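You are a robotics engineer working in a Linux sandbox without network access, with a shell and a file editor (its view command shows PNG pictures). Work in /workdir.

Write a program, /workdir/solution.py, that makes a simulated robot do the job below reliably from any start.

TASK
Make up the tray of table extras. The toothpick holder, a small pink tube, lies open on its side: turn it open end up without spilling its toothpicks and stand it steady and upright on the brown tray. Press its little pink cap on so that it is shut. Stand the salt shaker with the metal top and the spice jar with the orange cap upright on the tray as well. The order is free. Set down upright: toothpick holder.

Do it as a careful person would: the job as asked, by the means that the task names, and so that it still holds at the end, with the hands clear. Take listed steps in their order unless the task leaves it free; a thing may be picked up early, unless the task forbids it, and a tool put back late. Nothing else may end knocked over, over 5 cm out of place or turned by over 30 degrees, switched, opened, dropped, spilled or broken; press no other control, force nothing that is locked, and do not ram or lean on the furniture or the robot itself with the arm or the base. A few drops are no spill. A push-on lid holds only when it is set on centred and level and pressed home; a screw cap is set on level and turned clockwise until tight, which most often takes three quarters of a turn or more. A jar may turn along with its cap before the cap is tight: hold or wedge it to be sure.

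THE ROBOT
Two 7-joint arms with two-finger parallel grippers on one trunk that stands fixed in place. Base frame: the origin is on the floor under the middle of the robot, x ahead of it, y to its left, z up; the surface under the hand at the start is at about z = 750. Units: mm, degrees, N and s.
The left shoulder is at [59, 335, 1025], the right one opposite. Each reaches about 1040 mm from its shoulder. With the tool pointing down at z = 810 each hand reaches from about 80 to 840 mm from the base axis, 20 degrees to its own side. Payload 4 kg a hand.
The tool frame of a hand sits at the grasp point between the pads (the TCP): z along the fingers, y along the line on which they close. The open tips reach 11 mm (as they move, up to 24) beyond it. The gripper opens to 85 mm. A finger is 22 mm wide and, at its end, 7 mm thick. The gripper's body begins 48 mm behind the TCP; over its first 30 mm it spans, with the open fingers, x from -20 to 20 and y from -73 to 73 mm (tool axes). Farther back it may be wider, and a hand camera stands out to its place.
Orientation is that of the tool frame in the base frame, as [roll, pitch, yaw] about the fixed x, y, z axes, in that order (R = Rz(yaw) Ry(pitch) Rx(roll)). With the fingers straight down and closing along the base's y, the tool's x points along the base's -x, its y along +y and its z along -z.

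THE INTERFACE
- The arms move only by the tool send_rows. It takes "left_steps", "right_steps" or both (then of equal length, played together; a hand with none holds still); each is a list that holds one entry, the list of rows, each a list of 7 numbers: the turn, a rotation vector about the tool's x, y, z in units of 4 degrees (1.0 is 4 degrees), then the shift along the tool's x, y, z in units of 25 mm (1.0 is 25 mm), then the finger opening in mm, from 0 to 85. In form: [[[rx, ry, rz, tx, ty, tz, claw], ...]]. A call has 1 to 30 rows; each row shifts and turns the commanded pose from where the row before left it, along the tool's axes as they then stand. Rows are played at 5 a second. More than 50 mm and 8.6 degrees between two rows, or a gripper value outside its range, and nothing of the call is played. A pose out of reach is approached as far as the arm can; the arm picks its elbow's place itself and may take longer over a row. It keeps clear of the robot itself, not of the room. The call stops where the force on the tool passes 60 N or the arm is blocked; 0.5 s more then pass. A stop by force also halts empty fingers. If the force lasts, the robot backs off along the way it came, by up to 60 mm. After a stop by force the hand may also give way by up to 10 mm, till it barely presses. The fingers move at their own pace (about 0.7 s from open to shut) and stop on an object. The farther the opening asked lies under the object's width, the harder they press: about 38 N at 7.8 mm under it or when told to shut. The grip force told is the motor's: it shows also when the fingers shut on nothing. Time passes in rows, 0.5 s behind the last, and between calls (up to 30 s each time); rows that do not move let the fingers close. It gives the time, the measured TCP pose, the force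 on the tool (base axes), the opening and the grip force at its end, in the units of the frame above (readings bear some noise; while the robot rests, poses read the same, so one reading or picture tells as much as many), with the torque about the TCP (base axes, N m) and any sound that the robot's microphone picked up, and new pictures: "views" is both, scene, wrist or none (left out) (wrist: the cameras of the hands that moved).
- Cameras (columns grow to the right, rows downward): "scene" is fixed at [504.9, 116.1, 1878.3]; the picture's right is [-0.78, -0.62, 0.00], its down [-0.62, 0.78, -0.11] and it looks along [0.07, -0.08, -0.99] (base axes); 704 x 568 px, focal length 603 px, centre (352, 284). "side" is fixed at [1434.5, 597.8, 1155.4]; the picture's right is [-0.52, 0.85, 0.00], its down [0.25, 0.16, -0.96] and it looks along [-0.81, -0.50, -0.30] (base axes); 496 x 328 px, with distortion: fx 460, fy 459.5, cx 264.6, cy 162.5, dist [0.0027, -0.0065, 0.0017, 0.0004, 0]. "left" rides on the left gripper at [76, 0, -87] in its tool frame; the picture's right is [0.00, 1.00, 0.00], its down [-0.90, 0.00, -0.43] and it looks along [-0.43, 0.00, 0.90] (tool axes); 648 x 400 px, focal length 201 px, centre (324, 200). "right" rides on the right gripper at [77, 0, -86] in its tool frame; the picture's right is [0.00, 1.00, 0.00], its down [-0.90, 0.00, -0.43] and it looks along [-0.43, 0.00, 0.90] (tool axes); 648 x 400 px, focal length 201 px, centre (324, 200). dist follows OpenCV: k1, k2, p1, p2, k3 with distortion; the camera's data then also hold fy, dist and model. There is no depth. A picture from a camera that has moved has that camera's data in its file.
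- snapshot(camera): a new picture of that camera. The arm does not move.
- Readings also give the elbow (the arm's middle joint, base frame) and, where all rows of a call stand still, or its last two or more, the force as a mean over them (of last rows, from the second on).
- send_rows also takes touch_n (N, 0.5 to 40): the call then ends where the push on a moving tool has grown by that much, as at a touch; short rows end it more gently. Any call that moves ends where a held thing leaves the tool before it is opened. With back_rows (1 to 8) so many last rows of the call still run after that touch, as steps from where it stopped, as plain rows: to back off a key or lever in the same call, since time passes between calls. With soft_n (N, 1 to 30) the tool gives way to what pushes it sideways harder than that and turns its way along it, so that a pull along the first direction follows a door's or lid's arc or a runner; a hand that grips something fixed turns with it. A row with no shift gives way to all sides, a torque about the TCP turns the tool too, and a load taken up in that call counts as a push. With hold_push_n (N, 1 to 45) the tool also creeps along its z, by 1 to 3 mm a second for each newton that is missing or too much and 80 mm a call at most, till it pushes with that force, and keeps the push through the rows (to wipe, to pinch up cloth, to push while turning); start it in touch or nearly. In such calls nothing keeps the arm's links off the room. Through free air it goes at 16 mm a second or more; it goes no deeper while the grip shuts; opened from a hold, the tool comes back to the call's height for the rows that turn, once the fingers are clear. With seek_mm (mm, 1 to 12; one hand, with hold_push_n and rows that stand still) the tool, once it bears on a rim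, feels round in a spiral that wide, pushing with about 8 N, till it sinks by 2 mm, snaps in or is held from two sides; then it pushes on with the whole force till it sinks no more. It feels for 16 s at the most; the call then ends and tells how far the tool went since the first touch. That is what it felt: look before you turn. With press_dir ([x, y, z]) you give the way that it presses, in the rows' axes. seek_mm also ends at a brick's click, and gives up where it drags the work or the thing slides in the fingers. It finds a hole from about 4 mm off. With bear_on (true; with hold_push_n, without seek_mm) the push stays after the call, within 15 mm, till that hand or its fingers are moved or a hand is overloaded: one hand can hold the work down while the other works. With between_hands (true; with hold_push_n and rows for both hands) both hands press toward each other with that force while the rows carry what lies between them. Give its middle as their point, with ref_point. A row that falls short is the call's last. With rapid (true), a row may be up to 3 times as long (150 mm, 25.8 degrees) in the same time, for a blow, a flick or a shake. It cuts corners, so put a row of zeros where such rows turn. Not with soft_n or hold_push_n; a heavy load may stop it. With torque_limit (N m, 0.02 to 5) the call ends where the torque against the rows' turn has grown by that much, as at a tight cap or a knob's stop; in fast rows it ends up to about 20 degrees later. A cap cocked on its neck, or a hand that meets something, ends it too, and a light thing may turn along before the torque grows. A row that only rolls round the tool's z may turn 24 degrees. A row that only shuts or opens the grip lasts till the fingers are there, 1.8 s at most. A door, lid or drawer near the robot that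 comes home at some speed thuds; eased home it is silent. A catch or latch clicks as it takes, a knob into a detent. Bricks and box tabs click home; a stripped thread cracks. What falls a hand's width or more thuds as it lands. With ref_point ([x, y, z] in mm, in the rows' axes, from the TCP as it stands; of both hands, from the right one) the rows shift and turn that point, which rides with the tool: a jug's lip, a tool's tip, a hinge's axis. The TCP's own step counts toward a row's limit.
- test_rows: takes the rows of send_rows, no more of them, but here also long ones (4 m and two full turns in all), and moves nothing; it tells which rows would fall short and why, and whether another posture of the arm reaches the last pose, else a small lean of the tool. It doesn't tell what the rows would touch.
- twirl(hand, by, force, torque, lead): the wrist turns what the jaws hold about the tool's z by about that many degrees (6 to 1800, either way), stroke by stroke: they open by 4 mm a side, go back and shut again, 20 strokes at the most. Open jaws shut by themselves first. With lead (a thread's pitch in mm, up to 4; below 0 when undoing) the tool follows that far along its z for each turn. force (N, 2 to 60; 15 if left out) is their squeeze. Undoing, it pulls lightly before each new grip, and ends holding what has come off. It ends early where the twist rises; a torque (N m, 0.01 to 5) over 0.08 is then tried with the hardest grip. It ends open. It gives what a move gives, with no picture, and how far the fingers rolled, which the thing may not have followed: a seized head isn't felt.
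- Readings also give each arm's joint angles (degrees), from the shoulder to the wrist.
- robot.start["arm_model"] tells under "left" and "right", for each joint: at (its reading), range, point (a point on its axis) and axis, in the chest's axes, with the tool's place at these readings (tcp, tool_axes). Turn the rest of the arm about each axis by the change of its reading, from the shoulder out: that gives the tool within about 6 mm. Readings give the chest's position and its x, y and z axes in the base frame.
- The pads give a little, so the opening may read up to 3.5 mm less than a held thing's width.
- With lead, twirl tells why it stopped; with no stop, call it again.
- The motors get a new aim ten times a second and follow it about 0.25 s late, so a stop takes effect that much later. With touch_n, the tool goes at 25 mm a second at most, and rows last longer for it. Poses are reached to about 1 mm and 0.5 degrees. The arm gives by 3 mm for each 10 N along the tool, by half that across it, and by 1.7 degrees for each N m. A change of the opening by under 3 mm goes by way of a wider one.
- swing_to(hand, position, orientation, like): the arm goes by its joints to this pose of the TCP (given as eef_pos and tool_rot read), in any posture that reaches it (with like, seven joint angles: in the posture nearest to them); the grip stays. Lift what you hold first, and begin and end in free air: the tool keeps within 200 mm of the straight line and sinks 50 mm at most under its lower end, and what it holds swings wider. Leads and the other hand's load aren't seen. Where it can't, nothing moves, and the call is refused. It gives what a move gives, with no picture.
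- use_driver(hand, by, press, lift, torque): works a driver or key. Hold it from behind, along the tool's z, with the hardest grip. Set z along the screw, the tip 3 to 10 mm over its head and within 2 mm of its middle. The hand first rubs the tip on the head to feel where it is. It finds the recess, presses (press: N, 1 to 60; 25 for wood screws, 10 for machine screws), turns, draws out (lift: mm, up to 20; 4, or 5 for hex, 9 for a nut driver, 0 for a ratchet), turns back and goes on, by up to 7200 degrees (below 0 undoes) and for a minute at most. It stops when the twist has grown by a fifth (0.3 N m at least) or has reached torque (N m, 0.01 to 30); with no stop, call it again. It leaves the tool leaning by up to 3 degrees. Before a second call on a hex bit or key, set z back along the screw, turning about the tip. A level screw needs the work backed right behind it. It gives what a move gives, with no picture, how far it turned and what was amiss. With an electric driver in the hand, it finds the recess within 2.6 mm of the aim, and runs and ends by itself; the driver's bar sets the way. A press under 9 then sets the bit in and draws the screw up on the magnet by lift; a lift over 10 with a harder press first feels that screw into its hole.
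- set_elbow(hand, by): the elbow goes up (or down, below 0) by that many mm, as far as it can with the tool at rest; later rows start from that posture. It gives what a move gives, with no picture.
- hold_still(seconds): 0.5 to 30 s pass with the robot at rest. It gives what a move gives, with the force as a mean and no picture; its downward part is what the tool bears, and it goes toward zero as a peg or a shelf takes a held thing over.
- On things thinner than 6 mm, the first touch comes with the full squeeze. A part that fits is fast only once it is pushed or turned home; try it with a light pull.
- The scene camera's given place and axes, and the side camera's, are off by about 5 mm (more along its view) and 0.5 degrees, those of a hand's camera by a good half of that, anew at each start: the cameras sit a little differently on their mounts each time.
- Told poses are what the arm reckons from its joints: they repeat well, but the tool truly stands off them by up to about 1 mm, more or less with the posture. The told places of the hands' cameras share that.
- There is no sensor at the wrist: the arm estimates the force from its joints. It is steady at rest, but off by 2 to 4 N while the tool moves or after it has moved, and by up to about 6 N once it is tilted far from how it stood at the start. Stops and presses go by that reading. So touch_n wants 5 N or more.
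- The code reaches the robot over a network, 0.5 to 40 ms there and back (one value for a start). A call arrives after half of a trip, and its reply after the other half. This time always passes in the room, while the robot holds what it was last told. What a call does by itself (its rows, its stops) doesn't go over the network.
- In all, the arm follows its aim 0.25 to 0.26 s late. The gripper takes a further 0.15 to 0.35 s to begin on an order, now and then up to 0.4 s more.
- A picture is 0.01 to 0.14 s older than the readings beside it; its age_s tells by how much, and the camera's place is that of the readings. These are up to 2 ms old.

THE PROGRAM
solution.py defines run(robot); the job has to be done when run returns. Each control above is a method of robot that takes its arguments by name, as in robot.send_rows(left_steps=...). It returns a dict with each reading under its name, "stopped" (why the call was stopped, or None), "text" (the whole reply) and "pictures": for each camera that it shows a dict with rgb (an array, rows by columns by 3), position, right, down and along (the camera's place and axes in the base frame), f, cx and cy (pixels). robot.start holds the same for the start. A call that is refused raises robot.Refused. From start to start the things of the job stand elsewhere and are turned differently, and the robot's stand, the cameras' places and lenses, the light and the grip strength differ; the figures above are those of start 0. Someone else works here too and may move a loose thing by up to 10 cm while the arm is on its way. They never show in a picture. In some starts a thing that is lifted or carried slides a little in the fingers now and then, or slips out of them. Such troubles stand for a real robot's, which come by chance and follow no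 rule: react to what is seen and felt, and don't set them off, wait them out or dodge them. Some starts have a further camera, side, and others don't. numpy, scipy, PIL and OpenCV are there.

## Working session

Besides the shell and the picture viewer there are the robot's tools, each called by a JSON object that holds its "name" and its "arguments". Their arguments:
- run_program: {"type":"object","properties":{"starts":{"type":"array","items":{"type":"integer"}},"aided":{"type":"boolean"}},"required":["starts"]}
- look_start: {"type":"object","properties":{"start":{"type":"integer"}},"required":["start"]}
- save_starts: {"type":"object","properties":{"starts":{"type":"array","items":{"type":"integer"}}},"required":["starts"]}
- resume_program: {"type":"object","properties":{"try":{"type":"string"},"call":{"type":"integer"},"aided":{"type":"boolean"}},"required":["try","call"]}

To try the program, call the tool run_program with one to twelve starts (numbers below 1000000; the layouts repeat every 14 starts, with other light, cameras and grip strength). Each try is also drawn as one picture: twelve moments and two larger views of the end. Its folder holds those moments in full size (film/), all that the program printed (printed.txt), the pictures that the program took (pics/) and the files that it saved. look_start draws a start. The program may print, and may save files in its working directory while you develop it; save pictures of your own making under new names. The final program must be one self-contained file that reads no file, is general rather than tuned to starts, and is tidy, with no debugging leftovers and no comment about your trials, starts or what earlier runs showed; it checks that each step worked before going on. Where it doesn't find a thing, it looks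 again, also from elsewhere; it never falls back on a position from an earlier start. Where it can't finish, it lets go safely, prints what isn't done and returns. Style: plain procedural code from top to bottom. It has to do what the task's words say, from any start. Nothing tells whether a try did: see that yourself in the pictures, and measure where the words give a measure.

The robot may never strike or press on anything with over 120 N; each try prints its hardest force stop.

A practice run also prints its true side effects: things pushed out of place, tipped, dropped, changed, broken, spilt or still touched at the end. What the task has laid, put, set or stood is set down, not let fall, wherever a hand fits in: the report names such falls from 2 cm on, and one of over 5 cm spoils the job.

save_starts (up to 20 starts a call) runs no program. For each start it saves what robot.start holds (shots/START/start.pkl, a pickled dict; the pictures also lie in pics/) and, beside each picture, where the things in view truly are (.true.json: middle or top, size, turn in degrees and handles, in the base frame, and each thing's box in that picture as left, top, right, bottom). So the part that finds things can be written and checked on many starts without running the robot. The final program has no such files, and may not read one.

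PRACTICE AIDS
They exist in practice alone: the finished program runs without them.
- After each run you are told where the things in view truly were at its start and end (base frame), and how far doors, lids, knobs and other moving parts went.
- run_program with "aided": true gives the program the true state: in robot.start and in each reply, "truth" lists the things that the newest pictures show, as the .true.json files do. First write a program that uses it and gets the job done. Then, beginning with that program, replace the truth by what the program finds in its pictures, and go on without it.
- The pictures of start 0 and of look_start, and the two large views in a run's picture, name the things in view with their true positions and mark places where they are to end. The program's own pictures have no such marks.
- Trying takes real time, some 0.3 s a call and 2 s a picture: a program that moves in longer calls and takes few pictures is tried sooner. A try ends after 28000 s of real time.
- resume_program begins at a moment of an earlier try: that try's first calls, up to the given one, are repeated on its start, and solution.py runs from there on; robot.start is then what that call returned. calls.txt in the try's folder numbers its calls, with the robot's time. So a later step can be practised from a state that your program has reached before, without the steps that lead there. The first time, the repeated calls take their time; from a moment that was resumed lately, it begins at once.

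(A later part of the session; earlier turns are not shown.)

```bash
cd /workdir; sed -n 1,330p src/d_steps.py
```

```text
# ---------------------------------------------------------------- finding the things

def look_from(point, direction, distance):
    """A picture of a point by a hand camera from about this direction and distance, or None."""
    count = 8000
    cameras = point + distance * (direction + random.uniform(-0.25, 0.25, (count, 3)))
    poses = np.column_stack([cameras, random.uniform(-180, 180, count), random.uniform(-10, 70, count)])
    poses[:, :3] -= axes_of(poses) @ CAMERA_PLACE
    rays = ((point - cameras)[:, None] @ axes_of(poses))[:, 0]
    usable = (rays @ [-0.17, 0, 0.985] > 0.93 * size_of(rays)) & (poses[:, 2] > HOVER - 10)
    begun = begin_best(poses[:, None], np.where(usable, 8 * size_of((cameras - point) / distance - direction), np.inf))
    return look(begun[0]) if begun else None


def pictures_from_above():
    """Hand-camera pictures that together cover the table."""
    for x, y in ((550, 0), (800, 250), (800, -250), (350, -300), (350, 300)):
        picture = look_from(np.array([x, y, TABLE]), UP, 420)
        if picture:
            yield picture


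def is_same(thing, other, within):
    turned = thing["lying"] and abs(wrap(thing["heading"] - other["heading"], 180)) > 20
    return thing["lying"] == other["lying"] and size_of(thing["at"] - other["at"]) < within and not turned


def likeliest(name, found):
    """The best match, with those held back that lie where a close look has shown no such thing."""
    def doubt(thing):
        return thing["misfit"] + 0.3 * sum(size_of(thing["at"] - at) < 40 for at in job["not at"][name])
    return min(found, key=doubt, default=None)


def is_done(name):
    if name == CAP:
        return job["shut"]
    thing = job["things"].get(name)
    return thing is not None and not thing["lying"] and inside_tray(thing["at"]) > 40


def note_tray(picture):
    """Find the tray in the picture; true if it is not where it was known to be."""
    tray, known = find_tray(picture), job.get("tray")
    if tray and not (known and size_of(tray["at"] - known["at"]) < 20
                     and abs(wrap(tray["heading"] - known["heading"], 180)) < 6):
        job["tray"] = tray
        return True
    return False


def calibrate_hand_camera(hand):
    """Find how far a hand camera sits off its told place, from the outline of the open fingertips in its picture."""
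    picture = developed(hand, job["now"]["pictures"][hand])
    inner = reading(hand, "width") / 2
    corners = np.array([[10, inner + 7, 1.5], [10, inner + 7, 8.5], [10, inner, 8.5], [-10, inner, 8.5],
                        [-10, inner, -21.5]])
    edge = np.vstack([np.linspace(start, end, 12)[1:-1] for start, end in zip(corners, corners[1:])])
    outward = np.repeat([[0, 0.8, 0], [0, 0, 1], [0, -0.8, 0], [-0.8, -0.8, 0]], 10, 0)
    edge, outward = (np.vstack([half, half * [1, -1, 1]]) @ tool_axes(hand).T for half in (edge, outward))
    shade = np.log(cv2.GaussianBlur(picture["image"].mean(-1), (0, 0), 0.7) + 0.03)
    best = np.zeros(3)
    for step in (1.6, 0.5, 0.15):
        offsets = best + step * np.array(list(itertools.product(range(-5, 6), repeat=3)))
        points = reading(hand, "eef_pos") + edge - offsets[:, None]
        contrast = sample(picture, shade, points + outward)[0] - sample(picture, shade, points - outward)[0]
        best = offsets[np.argmax(np.tanh(contrast / 0.6).mean(1) - 0.0003 * size_of(offsets) ** 2)]
    job["mount offset"][hand] = camera_axes(picture) @ best


def calibrate_scene_camera():
    """Find how far the scene camera sits off its told place, from things that a hand camera sees as well."""
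    scene, *close = (developed(camera, job["now"]["pictures"][camera]) for camera in ("scene", *HANDS))
    offsets = []
    for name in (HOLDER, CAP, SPICE):
        found = [thing for picture in close for thing in likenesses(name, picture)[:1]]
        offsets += [a["at"] - b["at"] for b in likenesses(name, scene)[:1] for a in found if is_same(a, b, 35)]
    if offsets:
        job["mount offset"]["scene"] = camera_axes(scene)[:, :2] @ np.median(offsets, 0)


def survey():
    """With the arms out of the way, bring what is known of the tray, the things and the clutter up to date."""
    for hand in HANDS:
        park(hand)
    picture = job["scene"] = look("scene")
    note_tray(picture)
    if "tray" not in job and not any(note_tray(view) for view in pictures_from_above()):
        return False
    for name in NAMES[:3] if job["shut"] else NAMES:
        known = job["things"].get(name)
        found = likenesses(name, picture, known["at"] if is_done(name) else None)
        if found and not (known and any(is_same(known, thing, 25) for thing in found)):
            job["things"][name] = likeliest(name, found)
    job["clutter"] = clutter_map(picture)
    return True


def search(name):
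    """Look for a thing with the hand cameras."""
    found = []
    for picture in pictures_from_above():
        found += likenesses(name, picture)
        if found and name != SALT:
            break
    if found:
        job["things"][name] = likeliest(name, found)
    return bool(found)


def sight(name, picture):
    """Find a thing again in a close picture and note where it is; if it is not there, forget it and give None."""
    known = job["things"].pop(name)
    found = likenesses(name, picture, known["at"])
    if not found:
        job["not at"][name].append(known["at"])
        return None
    seen = job["things"][name] = found[0]
    if known.get("ends known") and is_same(seen, known, 25):
        seen["heading"] = known["heading"] + wrap(seen["heading"] - known["heading"], 180)
        seen["ends known"] = True
    return seen


def find_open_end():
    """Look into the lying holder's ends, and head it from the open end to the closed one."""
    holder = job["things"][HOLDER]
    shades = {}
    for heading in holder["heading"] + np.array([0, 180]):
        end = placed(HOLDER, dict(holder, heading=heading), UP * LENGTH[HOLDER])
        picture = look_from(end, np.array([*(-0.65 * toward(heading)), 0.76]), 240)
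        if picture:
            seen = sight(HOLDER, picture)
            if not (seen and is_same(seen, holder, 25)):
                return False
            heading += wrap(seen["heading"] - heading, 180)
            shades[heading] = face_shade(picture, dict(seen, heading=heading), LENGTH[HOLDER])
    if not shades:
        return False
    darkest = min(shades, key=shades.get)
    job["things"][HOLDER].update({"heading": darkest + 180 * (len(shades) == 1 and shades[darkest] > 0.7),
                                  "ends known": True})
    return True


# ---------------------------------------------------------------- picking up and setting down

def tray_spots(count, margin):
    tray = job["tray"]
    local = random.uniform(margin - TRAY_HALF, TRAY_HALF - margin, (count, 2))
    return tray["at"] + local @ toward([tray["heading"], tray["heading"] + 90])


def holder_spot():
    """The place on the tray that is kept for the holder: near its cap, and in reach of the hand next to that."""
    cap = job["things"].get(CAP, job["tray"])["at"]
    shoulder = min((SHOULDER[hand][:2] for hand in HANDS), key=lambda at: size_of(at - cap))
    spots = tray_spots(2000, 95)
    return spots[np.argmin(size_of(spots - cap) + 5 * np.maximum(size_of(spots - shoulder) - 600, 0))]


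def grip_poses(name, lying, at, yaw, lean):
    """Poses in which the pads hold a thing that rests at these places."""
    height = LYING_GRIP_HEIGHT if lying else GRIP_HEIGHT[name]
    behind = lying * (height - RADIUS[name]) * np.tan(np.radians(lean))
    at = at - behind[:, None] * toward(yaw)
    return np.column_stack([at, ground_at(at) + height, yaw, lean])


def paths_between(pick, lifted, over, put, detour=0.0):
    """Paths of eight poses: above the thing, at it, lifted, midway, over its place, at that, drawn back, above."""
    midway = (lifted + over) / 2
    midway[:, :2] += np.reshape(detour, (-1, 1)) * toward(bearing(over - lifted) + 90)
    back = changed(put, back=50)
    return np.stack([at_height(pick, HOVER), pick, lifted, midway, over, put, back, at_height(back, HOVER)], 1)


def random_grips(name, count):
    """Yaws and leans at which the thing may be gripped, and a cost for each."""
    thing = job["things"][name]
    if name == CAP and not thing["lying"]:
        askew = random.choice([0, 1], count) * random.uniform(-45, 45, count)
        return thing["heading"] + random.choice([0, 90, 180, 270], count) + askew, np.zeros(count), np.abs(askew) / 3
    if thing["lying"]:
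        yaw, lean = thing["heading"] + random.choice([0, 180], count), random.uniform(-20, 50, count)
    else:
        yaw, lean = random.uniform(-180, 180, count), random.uniform(0, 68, count)
    return yaw, lean, np.abs(lean - 25) / 25


def carrying_paths(name, spots, yaw, lean, turns):
    """Paths at random heights and with random detours that take a thing to these spots; and a cost for each."""
    thing, count = job["things"][name], len(spots)
    pick = grip_poses(name, thing["lying"], thing["at"], yaw, lean)
    put = grip_poses(name, thing["lying"], spots, yaw + turns, lean)
    tilt = -5 * np.cos(np.radians(yaw - thing["heading"])) * thing["lying"]
    height = TRAY_RIM + random.choice([12, 12, 12, 45, 105], count)
    detour = random.choice([0, 1], count) * random.uniform(-150, 150, count)
    paths = paths_between(pick, changed(pick, up=height - ground_at(pick), lean=tilt),
                          changed(put, up=height - ground_at(put), lean=tilt), put, detour)
    length = size_of(np.diff(paths[:, 2:5, :2], axis=1)).sum(1)
    return paths, np.abs(turns) / 90 + length / 150 + (height - TRAY_RIM) / 6


def turning_paths(name, spots, headings):
    """Paths that grip a thing at these spots on the tray at a slant and give it a quarter turn about its middle."""
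    heights = RADIUS[name], LENGTH[name] / 2
    before, after = heights if job["things"][name]["lying"] else heights[::-1]
    above = LYING_GRIP_HEIGHT - 1 - before
    behind = LYING_GRIP_HEIGHT - after if name == CAP else 11
    level = np.zeros(len(spots))
    pick = np.column_stack([spots - behind * toward(headings), level + TRAY_FLOOR + before + above, headings, level + 50])
    put = np.column_stack([spots + above * toward(headings), level + TRAY_FLOOR + after + behind, headings, level - 40])
    return paths_between(pick, changed(pick, up=16), changed(put, up=14), put)


def holds(hand, name):
    return job["opening"][hand] == 0 and abs(reading(hand, "width") + 1.5 - 2 * RADIUS[name]) < 6


def pick_up(name, hand, path):
    """Come down on the thing from the path's first pose, correcting by sight, and grip it; true if it is held."""
    planned = job["things"][name]
    for pose in (path[0], (path[0] + path[1]) / 2):
        if pose[2] < HOVER and not move(hand, at_height(pick, pose[2]), touch_n=12):
            return False
        seen = sight(name, look(hand))
        if not (seen and is_same(seen, planned, 25)):
            return False
        period = 180 if planned["lying"] else 90 if name == CAP else 1
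        shift = np.array([*(seen["at"] - planned["at"]), 0, wrap(seen["heading"] - planned["heading"], period), 0])
        pick = path[1] + shift
    if not move(hand, pick, step=5, touch_n=12):
        return False
    set_fingers(hand, 0.0)
    if not holds(hand, name):
        set_fingers(hand, OPENING[name])
        return False
    path[:3] += shift
    return True


def lower(hand, pose):
    """Let the held thing down till it rests, which it should at this pose; true if it does."""
    if pose_of(hand)[2] > pose[2] + 40:
        move(hand, changed(pose, up=30), touch_n=8)
    for _ in range(4):
        height = pose_of(hand)[2]
        if move(hand, changed(pose, up=-8), step=1.5, touch_n=6):
            return False
        if pose_of(hand)[2] < pose[2] + 3 or pose_of(hand)[2] > height - 2:
            break
    return True


def let_go(name, hand):
    set_fingers(hand, OPENING[name])
    back = changed(pose_of(hand), back=50)
    move(hand, back, at_height(back, max(HOVER, back[2])))


def relocate(name, paths, costs, spots, headings, lying):
    """Take a thing along the best of these paths, to rest at its spot and heading; false if none can be begun."""
    begun = begin_best(paths, costs, name)
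    if begun is None:
        return False
    hand, index = begun
    path = paths[index]
    if not pick_up(name, hand, path):
        return True
    arrived = move(hand, *path[2:4], at_height(path[5], path[4, 2]) if lying else path[4], step=20)
    if holds(hand, name):
        lower(hand, path[5] if arrived else at_height(pose_of(hand), path[5, 2]))
        job["things"][name].update(at=spots[index], heading=headings[index], lying=lying)
        let_go(name, hand)
        sight(name, look(hand))
    else:
        del job["things"][name]
    return True


# ---------------------------------------------------------------- the steps of the job

def carry(name, spots, turns, costs):
    """Carry a thing, as it stands or lies, to one of these spots."""
    thing = job["things"][name]
    yaw, lean, awkward = random_grips(name, len(spots))
    paths, effort = carrying_paths(name, spots, yaw, lean, turns)
    return relocate(name, paths, costs + awkward + effort, spots, thing["heading"] + turns, thing["lying"])


def spot_costs(name, spots):
    """The holder belongs at the spot kept for it, its cap near by and in reach, and a shaker well clear of them."""
    away = size_of(spots - (job["things"][HOLDER]["at"] if is_done(HOLDER) else holder_spot()))
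    if name == CAP:
        return np.abs(away - 110) / 30 + np.min([size_of(spots - SHOULDER[hand][:2]) for hand in HANDS], 0) / 50
    return away / 20 if name == HOLDER else np.maximum(270 - away, 0) / 15


def carry_to_tray(name):
    spots = tray_spots(30000, 62)
    return carry(name, spots, random.uniform(-90, 90, len(spots)), spot_costs(name, spots))


def lay_on_tray(name):
    """Lay a thing on the tray where and how a hand can then turn it."""
    spots, headings = tray_spots(4000, 70), random.uniform(-180, 180, 4000)
    ratings = rated(turning_paths(name, spots, headings), spot_costs(name, spots), name)
    if not ratings:
        return False
    draws = random.integers(len(ratings), size=10000)
    costs, chosen = (np.array([rating[part] for rating in ratings])[draws] for part in (0, 1))
    thing = job["things"][name]
    return carry(name, spots[chosen], wrap(headings[chosen] - thing["heading"], 360 if thing["lying"] else 90), costs)


def turn_up(name):
    """On the tray, turn a lying thing top up, or tip an upside-down cap onto its edge."""
    thing = job["things"][name]
    headings = thing["heading"] + np.arange(0, 1 if thing["lying"] else 360, 90)
    spots = np.tile(thing["at"], (len(headings), 1))
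    thing["ends known"] = True
    return inside_tray(thing["at"]) > 55 and relocate(name, turning_paths(name, spots, headings), 0 * headings,
                                                      spots, headings, not thing["lying"])


def outline_of(name, thing, picture):
    """The pink outline in the picture that lies nearest to where the thing should show."""
    expected = project(picture, placed(name, thing, coloured_part(name))).mean(0)
    return min(outlines(picture, "pink"), key=lambda outline: size_of(outline.mean(0) - expected),
```

```bash
cd /workdir; sed -n 331,700p src/d_steps.py
```

```text
               default=expected[None])


def cap_in_hand(hand, picture, grip_height):
    """How far ahead of the TCP and to its left the held cap's middle is, and how far the cap is turned."""
    pose = pose_of(hand)
    cap = dict(at=pose[:2], heading=pose[3], lying=False, rise=pose[2] - grip_height - ground_at(pose))
    cap = fit_outline(CAP, cap, [(picture, outline_of(CAP, cap, picture))])
    return np.array([*toward([pose[3], pose[3] + 90]) @ (cap["at"] - pose[:2]), wrap(cap["heading"] - pose[3], 90)])


def aim_cap(hand, beside, grip_height, gripped):
    """Look at the holder from two sides; the pose that centres the cap over it, or None if either has shifted."""
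    views = []
    for side in (-1, 1):
        pose = beside.copy()
        pose[:2] += 32 * side * toward(beside[3] + 90)
        if not (move(hand, pose, step=12) and holds(hand, CAP)):
            return None
        picture = look(hand)
        views.append((picture, outline_of(HOLDER, job["things"][HOLDER], picture)))
    holder = fit_outline(HOLDER, job["things"][HOLDER], views, free_height=True)
    held = cap_in_hand(hand, picture, grip_height)
    if holder["misfit"] > 1.5 or not is_same(holder, job["things"][HOLDER], 20) or size_of((held - gripped)[:2]) > 1.5:
        return None
    job["things"][HOLDER].update(at=holder["at"], heading=holder["heading"])
    yaw = beside[3] + wrap(holder["heading"] - beside[3] - held[2], 90)
    return np.array([*(holder["at"] - held[:2] @ toward([yaw, yaw + 90])), beside[2], yaw, 0.0])


def press_cap(hand, path):
    """Carry the gripped cap to the holder, set it on and press till it snaps home; true if it did."""
    grip_height = pose_of(hand)[2] - ground_at(pose_of(hand))
    gripped = cap_in_hand(hand, look(hand), grip_height)
    home = TRAY_FLOOR + CAP_SEAT + grip_height
    beside, clear = path[4], at_height(path[4], home + 16)
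    if not move(hand, *path[2:5], step=20):
        return False
    for _ in range(3):
        aim = aim_cap(hand, beside, grip_height, gripped)
        if aim is None:
            return False
        aim[:2] += random.normal(0, min(0.4 * job["misses"], 1.5), 2)
        if move(hand, clear, at_height(aim, clear[2]), step=12) and move(hand, at_height(aim, home + 10)):
            move(hand, at_height(aim, home - 12), step=1.0, touch_n=16)
            if "snap" in job["now"]["text"]:
                return True
        job["misses"] += 1
        move(hand, at_height(pose_of(hand), clear[2]), clear, beside, step=12)
    return False


def put_cap_on():
    """Fetch the cap and press it on; a cap that no hand can bring over at once goes onto the tray first."""
    cap, holder, count = job["things"][CAP], job["things"][HOLDER], 1500
    yaw = cap["heading"] + random.choice([0, 90, 180, 270], count)
    turns = wrap(holder["heading"] - cap["heading"], 90) + random.choice([-180, -90, 0, 90, 180], count)
    beside = holder["at"] - 58 * toward(yaw + turns)
    paths, costs = carrying_paths(CAP, beside, yaw, np.zeros(count), turns)
    paths[:, 5] = paths[:, 6] = at_height(paths[:, 4], TRAY_FLOOR + CAP_SEAT + GRIP_HEIGHT[CAP] + 25)
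    paths[:, 6:, :2] = holder["at"]
    usable = (inside_tray(beside) > 42) & (paths[:, 4, 2] < TRAY_RIM + 60)
    begun = begin_best(paths, np.where(usable, costs, np.inf), CAP)
    if begun is None:
        return carry_to_tray(CAP)
    hand, path = begun[0], paths[begun[1]]
    if pick_up(CAP, hand, path):
        job["shut"] = press_cap(hand, path)
        if holds(hand, CAP):
            if not job["shut"] and move(hand, path[4]):
                lower(hand, at_height(path[4], TRAY_FLOOR + GRIP_HEIGHT[CAP]))
            let_go(CAP, hand)
        del job["things"][CAP]
    return True


def advance(name):
    """Take a thing one step nearer to how it has to end; false if no way to do so is found."""
    if name not in job["things"] and not search(name):
        return False
    if name == CAP:
        return put_cap_on()
    if not job["things"][name]["lying"]:
        return is_done(name) or carry_to_tray(name)
    if name == HOLDER and not job["things"][name].get("ends known") and not find_open_end():
        return False
    return turn_up(name) or lay_on_tray(name)


def inspect():
    """Look closely at each thing on the tray, and note what is not as it should be."""
    for name in filter(is_done, NAMES[:3]):
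        picture = look_from(np.array([*job["things"][name]["at"], TRAY_FLOOR + LENGTH[name]]), UP, 220)
        seen = picture and sight(name, picture)
        if seen and name == HOLDER and not seen["lying"]:
            job["shut"] = face_shade(picture, seen, LENGTH[HOLDER] + 4) > 0.7


def get_ready(robot):
    job.update({"robot": robot, "now": robot.start, "white": {}, "mount offset": {}, "things": {},
                "not at": {name: [] for name in NAMES}, "opening": dict.fromkeys(HANDS, 85.0), "shut": False,
                "misses": 0})
    for hand in HANDS:
        calibrate_hand_camera(hand)
    calibrate_scene_camera()


def run(robot):
    get_ready(robot)
    for hand in HANDS:
        rise(hand)
    goes = dict.fromkeys(NAMES, 0)
    inspected = False
    while survey():
        things = job["things"]
        order = sorted((SALT, SPICE), key=lambda name: things[name]["at"][0] if name in things else np.inf)
        order += [HOLDER, CAP] if is_done(HOLDER) else [HOLDER]
        waiting = [name for name in order if not is_done(name) and goes[name] < 8]
        if waiting:
            goes[waiting[0]] += 1 if advance(waiting[0]) else 2
        elif inspected:
            break
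        else:
            inspect()
        inspected = not waiting
    for name in NAMES:
        if "tray" not in job or not is_done(name):
            print(f"Not done: the {name} is not {'pressed on' if name == CAP else 'upright on the tray'}.")
```

```bash
cd /workdir; for s in 1 3; do echo "=== $s"; cut -c1-230 runs/014_start$s/log.txt | awk '/ADVANCE cap/{f=1} f' | head -90; done
```

```text
=== 1
#109 t258 ADVANCE cap [ 608.5 -140.7] h-2 m0.15 r-0.0
  rated 103 ok 0.6s cost 18.2 r q[27, 36, 20, 46, -12, 99, -104] pick [608, -141, 777, 268, 0] put [601, 44, 865, 225, 0] lift 34
  #113 t269 sight cap [ 609.7 -141. ] h-0 m0.13 r-0.0
  #115 t272 sight cap [ 609.4 -140.4] h-1 m0.10 r-0.0
  #117 t277 pick_up True [ 610.6 -140.7  777.9  -90.4   -0.4] w 28.8
  cap in hand [-2.3 -0.6  0.3]
      TRUE #119 t281 cap 601 45 788 0 y -136.0 tcp-dz 22.5
      TRUE #120 t282 cap 579 67 787 1 y -136.0 tcp-dz 22.9
      TRUE #122 t284 cap 624 22 789 0 y -135.0 tcp-dz 22.9
  cap in hand [-6.4 -2.7  6.7]
  #123 t284 aim None holder [559.6   3.4] h45 m0.38 r-0.0
      TRUE #124 t285 cap 601 45 788 0 y -136.0 tcp-dz 23.6
   #125 t290 send_rows r [601.4  44.6 782.9] F [-0.7, 0.2, 0.8] w 28.8 stopped in row 23 (right hand): touch 
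      TRUE #125 t290 cap 602 45 759 0 y -136.0 tcp-dz 23.9
#132 t306 ADVANCE cap [598.4  43.4] h48 m0.25 r0.0
  rated 176 ok 1.2s cost 8.1 l q[28, 36, 1, 46, 0, 98, 104] pick [598, 43, 781, 228, 0] put [601, 44, 865, 225, 0] lift 30
  #136 t318 sight cap [604.2  44.6] h44 m0.31 r0.0
  #138 t321 sight cap [604.3  45. ] h45 m0.30 r0.0
      TRUE #140 t326 cap 604 43 759 0 y -135.0 tcp-dz 22.9
  #140 t326 pick_up True [ 604.9   43.9  781.9 -134.7    0. ] w 28.8
  cap in hand [38.1 -7.7 -2.1]
      TRUE #142 t327 cap 601 43 788 0 y -136.0 tcp-dz 22.5
      TRUE #143 t328 cap 577 66 789 0 y -135.0 tcp-dz 22.9
      TRUE #145 t330 cap 622 21 787 0 y -135.0 tcp-dz 22.5
  cap in hand [-4.4  1.3 -1.8]
  #146 t330 aim None holder [559.6   3.4] h45 m0.38 r-0.0
      TRUE #147 t332 cap 600 44 789 0 y -135.0 tcp-dz 22.9
   #148 t337 send_rows l [601.8  44.1 782. ] F [-1.2, 1.0, 2.1] w 28.8 stopped in row 24 (left hand): touch 
      TRUE #148 t337 cap 601 43 759 0 y -135.0 tcp-dz 23.0
#154 t349 ADVANCE cap [597.8  42. ] h43 m0.25 r0.0
  rated 210 ok 1.3s cost 8.8 l q[28, 36, 1, 46, 0, 98, 109] pick [598, 42, 781, 223, 0] put [601, 44, 865, 225, 0] lift 30
  #158 t361 sight cap [603.5  43. ] h47 m0.34 r0.0
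  #160 t364 sight cap [603.5  43.2] h44 m0.34 r0.0
  #162 t369 pick_up True [ 603.2   43.   781.6 -136.     0.3] w 28.8
  cap in hand [35.  -3.6 -2.9]
      TRUE #164 t370 cap 600 43 789 1 y -135.0 tcp-dz 22.3
      TRUE #165 t371 cap 577 66 788 0 y -135.0 tcp-dz 22.7
      TRUE #167 t373 cap 623 21 789 0 y -135.0 tcp-dz 21.7
  cap in hand [-5.3  0.9  0.5]
  #168 t373 aim None holder [559.6   3.4] h45 m0.38 r-0.0
      TRUE #169 t374 cap 600 44 789 0 y -135.0 tcp-dz 21.9
   #170 t380 send_rows l [601.6  44.5 781.7] F [-1.5, 0.5, 1.7] w 28.8 stopped in row 23 (left hand): touch 
      TRUE #170 t380 cap 601 44 759 0 y -135.0 tcp-dz 22.7
#176 t392 ADVANCE cap [597.2  42.4] h45 m0.26 r0.0
  rated 156 ok 1.1s cost 8.7 l q[28, 36, 1, 46, 0, 98, 107] pick [597, 42, 781, 225, 0] put [601, 44, 865, 225, 0] lift 30
  #180 t403 sight cap [603.2  43.5] h45 m0.30 r0.0
  #182 t407 sight cap [603.2  43.7] h45 m0.31 r0.0
      TRUE #184 t412 cap 602 42 759 0 y -135.0 tcp-dz 22.1
  #184 t412 pick_up True [ 603.5   42.8  781.1 -135.4   -0.2] w 28.8
  cap in hand [35.4 -6.3 -4.7]
      TRUE #186 t413 cap 600 43 789 1 y -134.0 tcp-dz 22.3
      TRUE #187 t414 cap 577 66 790 0 y -135.0 tcp-dz 21.6
      TRUE #189 t416 cap 622 22 788 0 y -135.0 tcp-dz 21.9
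  cap in hand [-5.7  2.5  4. ]
  #190 t416 aim None holder [559.6   3.4] h45 m0.38 r-0.0
      TRUE #191 t417 cap 600 43 790 1 y -135.0 tcp-dz 21.6
   #192 t422 send_rows l [601.5  43.4 781.1] F [-1.2, -0.2, 3.1] w 28.8 stopped in row 23 (left hand): touch 
      TRUE #192 t422 cap 600 43 759 0 y -135.0 tcp-dz 22.1
#198 t434 ADVANCE cap [596.9  41.3] h44 m0.28 r0.0
  rated 162 ok 1.2s cost 9.3 l q[28, 36, 1, 46, 0, 98, 108] pick [597, 41, 781, 224, 0] put [601, 44, 865, 225, 0] lift 30
  #202 t447 sight cap [602.7  42. ] h47 m0.30 r0.0
  #204 t450 sight cap [602.8  42.6] h44 m0.30 r0.0
      TRUE #206 t455 cap 602 41 760 1 y -134.0 tcp-dz 21.0
  #206 t455 pick_up True [ 603.2   42.5  781.  -135.7   -0.1] w 28.8
  cap in hand [33.8 -5.5 -3.1]
      TRUE #208 t456 cap 600 43 790 1 y -134.0 tcp-dz 21.8
      TRUE #209 t457 cap 577 66 790 1 y -134.0 tcp-dz 21.0
      TRUE #211 t459 cap 621 20 789 2 y -134.0 tcp-dz 21.3
  cap in hand [-6.2  2.1  4.1]
  #212 t459 aim None holder [559.6   3.4] h45 m0.38 r-0.0
      TRUE #213 t460 cap 600 43 790 1 y -134.0 tcp-dz 20.7
   #214 t466 send_rows l [601.1  43.9 780.8] F [-1.7, -1.5, 3.0] w 28.8 stopped in row 24 (left hand): touch 
      TRUE #214 t466 cap 600 43 760 1 y -134.0 tcp-dz 20.8
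#220 t478 ADVANCE cap [596.4  41. ] h46 m0.32 r0.0
  rated 213 ok 1.3s cost 9.6 l q[28, 36, 1, 46, 0, 98, 106] pick [596, 41, 781, 226, 0] put [601, 44, 865, 225, 0] lift 30
  #224 t490 sight cap [602.4  42.1] h46 m0.31 r0.0
  #226 t493 sight cap [602.3  42.4] h46 m0.29 r0.0
      TRUE #228 t498 cap 601 41 759 1 y -134.0 tcp-dz 22.2
  #228 t498 pick_up True [ 602.6   41.8  781.2 -134.4    0.1] w 28.8
  cap in hand [33.6 -7.7 -8.6]
      TRUE #230 t500 cap 600 43 789 1 y -135.0 tcp-dz 22.4
      TRUE #231 t501 cap 577 66 789 1 y -135.0 tcp-dz 21.5
      TRUE #233 t503 cap 621 20 789 1 y -135.0 tcp-dz 21.8
  cap in hand [-6.8 -0.4  4.2]
  #234 t503 aim None holder [559.6   3.4] h45 m0.38 r-0.0
      TRUE #235 t504 cap 600 43 790 1 y -135.0 tcp-dz 21.9
   #236 t509 send_rows l [601.4  43.6 781.4] F [-0.9, 0.0, 0.8] w 28.8 stopped in row 24 (left hand): touch 
      TRUE #236 t509 cap 600 43 760 1 y -135.0 tcp-dz 21.4
#242 t521 ADVANCE cap [597.2  41.2] h44 m0.26 r0.0
  rated 188 ok 1.1s cost 9.0 l q[28, 36, 1, 46, 0, 98, 108] pick [597, 41, 781, 224, 0] put [601, 44, 865, 225, 0] lift 30
=== 3
#112 t269 ADVANCE cap [ 561.2 -139.5] h-0 m0.20 r-0.0
  rated 301 ok 2.4s cost 20.0 l q[43, 36, 1, 46, 0, 98, 138] pick [561, -140, 777, 180, 0] put [581, 56, 865, 199, 0] lift 34
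  #117 t285 sight cap [ 559.6 -139.9] h-1 m0.22 r-0.0
  #119 t288 sight cap [ 559.8 -139.7] h-1 m0.16 r-0.0
  #121 t293 pick_up True [ 559.7 -140.   778.3  179.2    0. ] w 28.9
  cap in hand [ 0.1 -0.1  2.3]
      TRUE #123 t296 cap 582 55 788 0 y -71.0 tcp-dz 22.8
      TRUE #124 t297 cap 571 86 789 0 y -71.0 tcp-dz 22.9
      TRUE #126 t299 cap 592 26 787 0 y -70.0 tcp-dz 23.0
  cap in hand [-1.8  1.4 -3.8]
  #127 t299 aim None holder [526.3  37.1] h199 m0.48 r0.0
      TRUE #128 t300 cap 581 56 788 0 y -71.0 tcp-dz 23.1
   #129 t306 send_rows l [581.8  55.5 782.2] F [-0.5, 0.6, 0.8] w 28.9 stopped in row 23 (left hand): touch 
      TRUE #129 t306 cap 582 55 759 0 y -70.0 tcp-dz 23.2
#136 t320 ADVANCE cap [582.7  57.3] h22 m0.31 r0.0
  rated 228 ok 2.4s cost 11.4 l q[28, 36, 1, 46, 0, 98, 130] pick [583, 57, 781, 202, 0] put [581, 56, 865, 199, 0] lift 30
  #141 t336 sight cap [581.8  55.2] h20 m0.32 r0.0
  #143 t339 sight cap [581.9  55.1] h20 m0.37 r0.0
  #145 t343 pick_up True [ 581.5   54.1  780.6 -160.2    0.2] w 28.9
  cap in hand [ 35.8  -8.7 -10.3]
      TRUE #147 t345 cap 582 55 790 0 y -72.0 tcp-dz 21.2
      TRUE #148 t346 cap 572 86 790 1 y -72.0 tcp-dz 21.3
      TRUE #150 t348 cap 592 26 789 0 y -71.0 tcp-dz 21.3
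  cap in hand [-2.6  1.3 -1.9]
  #151 t348 aim None holder [526.3  37.1] h199 m0.48 r0.0
      TRUE #152 t349 cap 582 55 791 0 y -72.0 tcp-dz 21.5
   #153 t354 send_rows l [581.6  55.6 780.6] F [0.1, -0.6, 1.7] w 28.9 stopped in row 25 (left hand): touch 
      TRUE #153 t354 cap 582 56 760 1 y -72.0 tcp-dz 20.6
#160 t368 ADVANCE cap [582.9  57.8] h22 m0.32 r0.0
  rated 260 ok 2.5s cost 11.8 l q[28, 36, 1, 46, 0, 98, 131] pick [583, 58, 781, 202, 0] put [581, 56, 865, 199, 0] lift 30
  #165 t384 sight cap [582.4  55.6] h18 m0.35 r0.0
  #167 t387 sight cap [582.3  55.8] h19 m0.34 r0.0
  #169 t391 pick_up True [ 582.5   55.2  780.2 -161.7   -0. ] w 28.9
  cap in hand [37.5 -5.4 -8.6]
      TRUE #171 t393 cap 580 55 790 0 y -71.0 tcp-dz 21.3
      TRUE #172 t394 cap 571 86 790 0 y -71.0 tcp-dz 20.9
      TRUE #174 t396 cap 591 26 790 0 y -71.0 tcp-dz 20.4
  cap in hand [-1.   0.9 -1.9]
  #175 t396 aim None holder [526.3  37.1] h199 m0.48 r0.0
      TRUE #176 t397 cap 581 55 791 0 y -71.0 tcp-dz 20.7
   #177 t402 send_rows l [581.1  55.  780.2] F [0.1, 0.2, 1.2] w 28.9 stopped in row 25 (left hand): touch 
      TRUE #177 t402 cap 581 55 759 0 y -71.0 tcp-dz 21.2
#184 t417 ADVANCE cap [581.8  56.7] h15 m0.32 r0.0
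  rated 186 ok 2.0s cost 14.1 l q[28, 36, 1, 46, 0, 98, 137] pick [582, 57, 781, 195, 0] put [581, 56, 865, 199, 0] lift 30
  #189 t432 sight cap [581.2  54.5] h19 m0.34 r0.0
  #191 t436 sight cap [581.   54.6] h19 m0.33 r0.0
  #193 t440 pick_up True [ 580.8   54.2  781.6 -160.8   -0.2] w 28.9
  cap in hand [ 33.8  -6.6 -10.3]
      TRUE #195 t442 cap 582 55 789 0 y -71.0 tcp-dz 22.0
      TRUE #196 t443 cap 571 86 790 0 y -71.0 tcp-dz 21.8
      TRUE #198 t445 cap 591 26 788 1 y -71.0 tcp-dz 22.3
  cap in hand [-0.4  1.  -2.5]
  #199 t445 aim None holder [526.3  37.1] h199 m0.48 r0.0
      TRUE #200 t447 cap 581 55 788 1 y -71.0 tcp-dz 22.4
   #201 t452 send_rows l [581.5  55.5 782.3] F [0.3, 0.9, 1.5] w 28.9 stopped in row 23 (left hand): touch 
      TRUE #201 t452 cap 581 55 759 1 y -71.0 tcp-dz 23.3
#208 t466 ADVANCE cap [582.2  57.1] h17 m0.31 r0.0
  rated 228 ok 2.4s cost 13.7 l q[28, 36, 1, 46, 0, 98, 136] pick [582, 57, 781, 197, 0] put [581, 56, 865, 199, 0] lift 30
  #213 t481 sight cap [581.6  54.8] h18 m0.35 r0.0
  #215 t485 sight cap [581.3  55.2] h19 m0.33 r0.0
  #217 t489 pick_up True [ 581.1   55.1  780.4 -161.3   -0.3] w 28.9
  cap in hand [34.6 -4.6 -9.5]
      TRUE #219 t491 cap 582 56 790 0 y -72.0 tcp-dz 21.3
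      TRUE #220 t492 cap 571 86 790 1 y -72.0 tcp-dz 21.2
      TRUE #222 t494 cap 591 25 790 0 y -71.0 tcp-dz 20.9
  cap in hand [-3.4  1.7 -6.1]
  #223 t494 aim None holder [526.3  37.1] h199 m0.48 r0.0
      TRUE #224 t495 cap 582 56 790 1 y -71.0 tcp-dz 21.1
   #225 t500 send_rows l [581.5  55.8 780.4] F [0.0, 0.8, 1.3] w 28.9 stopped in row 24 (left hand): touch 
      TRUE #225 t500 cap 582 56 759 1 y -72.0 tcp-dz 21.4
#232 t514 ADVANCE cap [582.6  57.6] h14 m0.32 r0.0
  rated 212 ok 2.1s cost 15.5 l q[28, 36, 1, 46, 0, 98, 139] pick [583, 58, 781, 194, 0] put [581, 56, 865, 199, 0] lift 30
  #237 t530 sight cap [581.7  55.6] h19 m0.33 r0.0
  #239 t533 sight cap [581.9  55.5] h18 m0.35 r0.0
  #241 t537 pick_up True [ 581.5   55.6  781.1 -161.7   -0.3] w 28.9
  cap in hand [36.2 -3.8 -8.9]
      TRUE #243 t538 cap 581 56 790 0 y -71.0 tcp-dz 21.5
      TRUE #244 t540 cap 572 85 789 1 y -72.0 tcp-dz 22.3
      TRUE #246 t542 cap 591 26 789 1 y -72.0 tcp-dz 21.6
  cap in hand [-1.3  1.2 -2.8]
  #247 t542 aim None holder [526.3  37.1] h199 m0.48 r0.0
      TRUE #248 t544 cap 582 56 789 0 y -72.0 tcp-dz 22.2
   #249 t549 send_rows l [581.6  56.  781.2] F [-0.2, 0.0, 0.6] w 28.9 stopped in row 24 (left hand): touch 
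      TRUE #249 t549 cap 582 56 759 0 y -72.0 tcp-dz 22.2
#256 t564 ADVANCE cap [582.7  57.8] h17 m0.37 r0.0
  rated 206 ok 2.0s cost 14.4 l q[28, 36, 1, 46, 0, 98, 136] pick [583, 58, 781, 197, 0] put [581, 56, 865, 199, 0] lift 30
  #261 t579 sight cap [581.9  55.5] h18 m0.37 r0.0
  #263 t582 sight cap [582.1  55.9] h18 m0.33 r0.0
  #265 t587 pick_up True [ 581.6   54.9  781.3 -162.4    0.1] w 28.9
  cap in hand [35.6 -4.3 -4.9]
```

```bash
cd /workdir; ls runs/014_start1/pics | grep png | sed -n 1,200p | tr '\n' ' '; cat mont.py; cat lib.py; grep -n snapshot runs/014_start1/calls.txt | sed -n 20,40p
```

```text
000_left.png 000_right.png 000_scene.png 000_side.png 013_scene.png 017_left.png 019_left.png 029_left.png 034_scene.png 040_left.png 042_left.png 053_left.png 060_scene.png 064_right.png 066_right.png 076_right.png 081_scene.png 087_right.png 097_left.png 103_left.png 106_left.png 114_left.png 120_scene.png 124_right.png 127_right.png 135_right.png 139_scene.png 143_right.png 146_right.png 149_right.png 152_right.png 154_right.png 165_scene.png 169_left.png 171_left.png 175_left.png 178_left.png 180_left.png 189_scene.png 193_left.png 195_left.png 199_left.png 202_left.png 204_left.png 213_scene.png 217_left.png 219_left.png 222_left.png 226_left.png 228_left.png 236_scene.png 240_left.png 242_left.png 245_left.png 248_left.png 251_left.png 259_scene.png 263_left.png 265_left.png 268_left.png 271_left.png 273_left.png 282_scene.png 286_left.png 288_left.png 291_left.png 294_left.png 296_left.png 305_scene.png 309_left.png 311_left.png 314_left.png 317_left.png 319_left.png 328_scene.png 332_left.png 338_left.png 344_left.png 348_scene.png import sys
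from PIL import Image, ImageDraw
# mont.py out ncols scale [crop=l,t,r,b] files...
out,n,sc=sys.argv[1],int(sys.argv[2]),float(sys.argv[3]);fs=sys.argv[4:];crop=None
if fs[0].startswith('crop='): crop=eval(fs[0][5:]);fs=fs[1:]
ims=[]
for f in fs:
    i=Image.open(f).convert('RGB')
    if crop:i=i.crop(crop)
    i=i.resize((int(i.width*sc),int(i.height*sc)),Image.BICUBIC);ImageDraw.Draw(i).text((2,2),f[-32:],fill=(255,255,0));ims.append(i)
W=max(i.width for i in ims);H=max(i.height for i in ims)
o=Image.new('RGB',(W*n,H*((len(ims)+n-1)//n)))
for j,i in enumerate(ims): o.paste(i,((j%n)*W,(j//n)*H))
o.save(out)
import json,glob,numpy as np
from PIL import Image
def pic(f):
    j=json.load(open(f[:-4]+'.json'));j={k:(np.array(v,float) if k in('position','right','down','along') else v) for k,v in j.items()}
    j['rgb']=np.array(Image.open(f).convert('RGB'));return j
def cam(f): return f[:-4].split('_')[-1]
96:96 232.3 s snapshot
98:98 235.3 s snapshot
105:105 249.7 s snapshot
109:109 258.1 s snapshot
113:113 269.2 s snapshot
115:115 272.4 s snapshot
118:118 277.4 s snapshot
121:121 282.4 s snapshot
123:123 284.3 s snapshot
132:132 305.9 s snapshot
136:136 317.7 s snapshot
138:138 320.8 s snapshot
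141:141 325.7 s snapshot
144:144 328.2 s snapshot
146:146 330.2 s snapshot
154:154 348.8 s snapshot
158:158 360.7 s snapshot
160:160 363.8 s snapshot
163:163 368.7 s snapshot
166:166 371.4 s snapshot
168:168 373.3 s snapshot
```

```bash
cd /workdir; rm -f v/m.png; d=runs/014_start1/pics; python mont.py v/m.png 3 2 crop=200,100,448,330 $d/149_right.png $d/152_right.png $d/154_right.png $d/175_left.png $d/178_left.png $d/180_left.png
```

```text
(no output)
```

View /workdir/v/m.png

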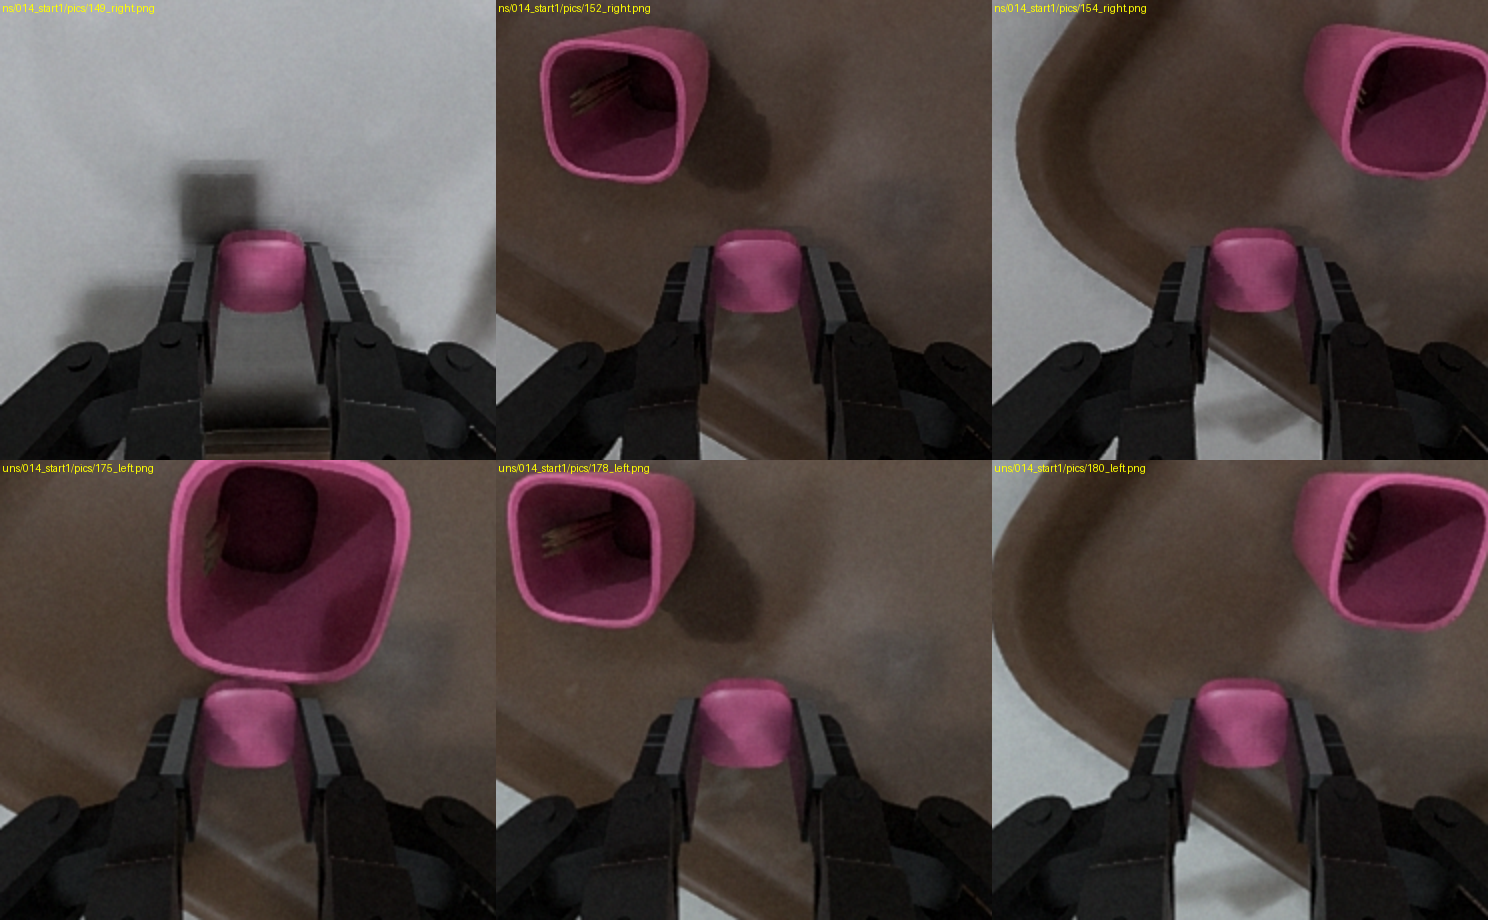

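```bash
cd /workdir; cut -c1-200 runs/014_start1/log.txt | awk '/ADVANCE cap/{exit} {print}' | head -90
```

```text
      TRUE #0 t0 holder 429 -161 764 90 y -45.0
      TRUE #0 t0 tray 539 73 761 0 y 5.0
      TRUE #0 t0 salt 930 147 794 0 y 25.0
      TRUE #0 t0 spice 941 -89 800 0 y -154.0
      TRUE #0 t0 cap 610 -140 755 0 y -90.0
  mount {'left': array([-1.8,  1.2,  1.3]), 'right': array([-3.7, -1.8, -2.9]), 'scene': array([ 3.7, -3.3,  1.3])}
  tray [535.  70.] h6 m0.92 r0.0
#9 t24 ADVANCE salt [926.5 148. ] h0 m0.10 r0.0
  rated 281 ok 3.0s cost 12.1 l q[10, 44, -1, 46, -4, 49, 6] pick [926, 148, 804, -16, 41] put [670, 175, 808, -20, 41] lift 34
  #12 t35 sight salt [931.5 150. ] h0 m0.23 r0.0
  #14 t38 sight salt [932.  150.5] h0 m0.20 r0.0
      TRUE #16 t42 salt 931 150 794 0 y 26.0 tcp-dz 10.3
  #16 t42 pick_up True [932.3 150.8 804.3 -15.7  41.4] w 38.1
      TRUE #17 t46 salt 669 175 828 0 y 21.0 tcp-dz 9.8
   #18 t51 send_rows l [670.1 175.6 808.2] F [-0.8, 0.4, 2.1] w 38.1 stopped in row 22 (left hand): touch 
      TRUE #18 t51 salt 669 175 798 0 y 21.0 tcp-dz 10.2
  #21 t53 sight salt [665.8 180.1] h0 m0.38 r0.0
#25 t60 ADVANCE spice [937.9 -88. ] h-3 m0.37 r-0.0
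  rated 386 ok 3.4s cost 32.5 l q[16, 54, -18, 46, -4, 16, 21] pick [938, -88, 814, -34, 66] put [681, 62, 818, 17, 66] lift 34
  #29 t73 sight spice [944.8 -86.7] h-1 m0.96 r-0.0
  #31 t76 sight spice [945.4 -87.7] h2 m0.81 r-0.0
      TRUE #33 t81 spice 943 -87 800 0 y -152.0 tcp-dz 14.8
  #33 t81 pick_up True [945.6 -87.2 814.8 -34.3  66.2] w 42.3
      TRUE #34 t85 tray 460 85 761 0 y 2.0 tcp-dz 90.1
      TRUE #34 t85 salt 596 180 798 0 y 18.0 tcp-dz 53.1
      TRUE #34 t85 spice 695 63 801 4 y -91.0 tcp-dz 50.1
   #36 t88 send_rows l [681.7  59.9 851.1] F [-0.4, 0.3, 3.0] w 38.9 stopped in row 4 (left hand): touch 
      TRUE #37 t89 spice 697 66 800 0 y -91.0
  #39 t90 sight spice [695.8  68.3] h1 m0.97 r-0.0
  tray [455.  85.] h2 m0.92 r0.0
#44 t103 ADVANCE spice [695.8  68.3] h1 m0.97 r-0.0
  rated 375 ok 3.9s cost 19.6 r q[21, 42, -4, 47, -21, 62, 42] pick [696, 68, 814, 61, 37] put [364, 164, 818, 119, 37] lift 34
  #47 t114 sight spice [697.5  65.7] h3 m0.64 r-0.0
  #49 t117 sight spice [697.2  65.4] h57 m0.92 r-0.0
  #51 t121 pick_up True [697.2  65.6 814.4  61.2  36.7] w 42.8
      TRUE #52 t126 spice 363 164 833 0 y -33.0 tcp-dz 13.8
   #53 t131 send_rows r [363.5 164.  818.8] F [-1.0, -0.7, 2.7] w 42.8 stopped in row 22 (right hand): touch 
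      TRUE #53 t131 spice 363 164 804 1 y -33.0 tcp-dz 14.8
  #56 t134 sight spice [362.2 165.6] h-4 m0.54 r-0.0
#60 t142 ADVANCE holder [ 427.7 -162.9] LYING h45 m0.25 r-0.0
  rated 98 ok 0.3s cost 5.2 r q[8, -4, -5, 101, 2, 78, 156] pick [367, -269, 916, 169, -6] put [367, -269, 916, 169, -6] lift 0
  #65 t155 sight holder [ 427.7 -159.9] LYING h44 m0.21 r-0.0
  face_shade h44 0.75
  rated 165 ok 0.5s cost 2.3 l q[10, 35, -9, 68, -44, 76, 94] pick [546, -35, 887, -100, 48] put [546, -35, 887, -100, 48] lift 0
  #73 t177 sight holder [ 430.7 -160.4] LYING h45 m0.24 r-0.0
  face_shade h225 0.83
  rated 143 ok 1.8s cost 5.8 r q[8, 48, -15, 45, -38, 101, 102] pick [554, 19, 780, 125, 50] put [541, 37, 796, 125, -40] lift 16
  rated 319 ok 3.4s cost 33.3 l q[11, 58, -66, 45, 2, 90, 80] pick [441, -150, 776, 224, 50] put [546, 13, 780, 307, 50] lift 34
  #78 t192 sight holder [ 431.2 -160.6] LYING h45 m0.43 r-0.0
  #80 t196 sight holder [ 430.4 -160.8] LYING h45 m0.38 r-0.0
  #82 t200 pick_up True [ 440.6 -150.3  776.8 -134.6   49.6] w 28.8
      TRUE #83 t204 holder 555 2 797 90 y 36.0 tcp-dz 12.5
   #84 t209 send_rows l [546.7  12.9 780.6] F [-1.1, 1.6, 1.6] w 28.8 stopped in row 23 (left hand): touch 
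      TRUE #84 t209 holder 555 0 769 90 y 37.0 tcp-dz 11.6
  #87 t212 sight holder [559.    2.3] LYING h127 m0.35 r0.0
#92 t222 ADVANCE holder [559.    2.3] LYING h127 m0.35 r0.0
  rated 1 ok 0.0s cost 5.2 r q[6, 48, -16, 45, -36, 103, 104] pick [566, -6, 780, 127, 50] put [552, 11, 796, 127, -40] lift 16
  #96 t232 sight holder [555.1   0.9] LYING h128 m0.46 r0.0
  #98 t235 sight holder [555.3   0.1] LYING h127 m0.24 r0.0
  #100 t240 pick_up True [561.4  -8.  779.4 126.7  49.8] w 28.8
      TRUE #101 t244 holder 559 2 800 1 y -52.0 tcp-dz 10.2
   #102 t247 send_rows r [552.6  11.9 795.5] F [-0.3, 1.8, 2.5] w 28.8 stopped in row 13 (right hand): touch 
      TRUE #102 t247 holder 559 3 785 1 y -52.0 tcp-dz 10.5
  #105 t250 sight holder [559.6   3.4] h45 m0.38 r-0.0
```

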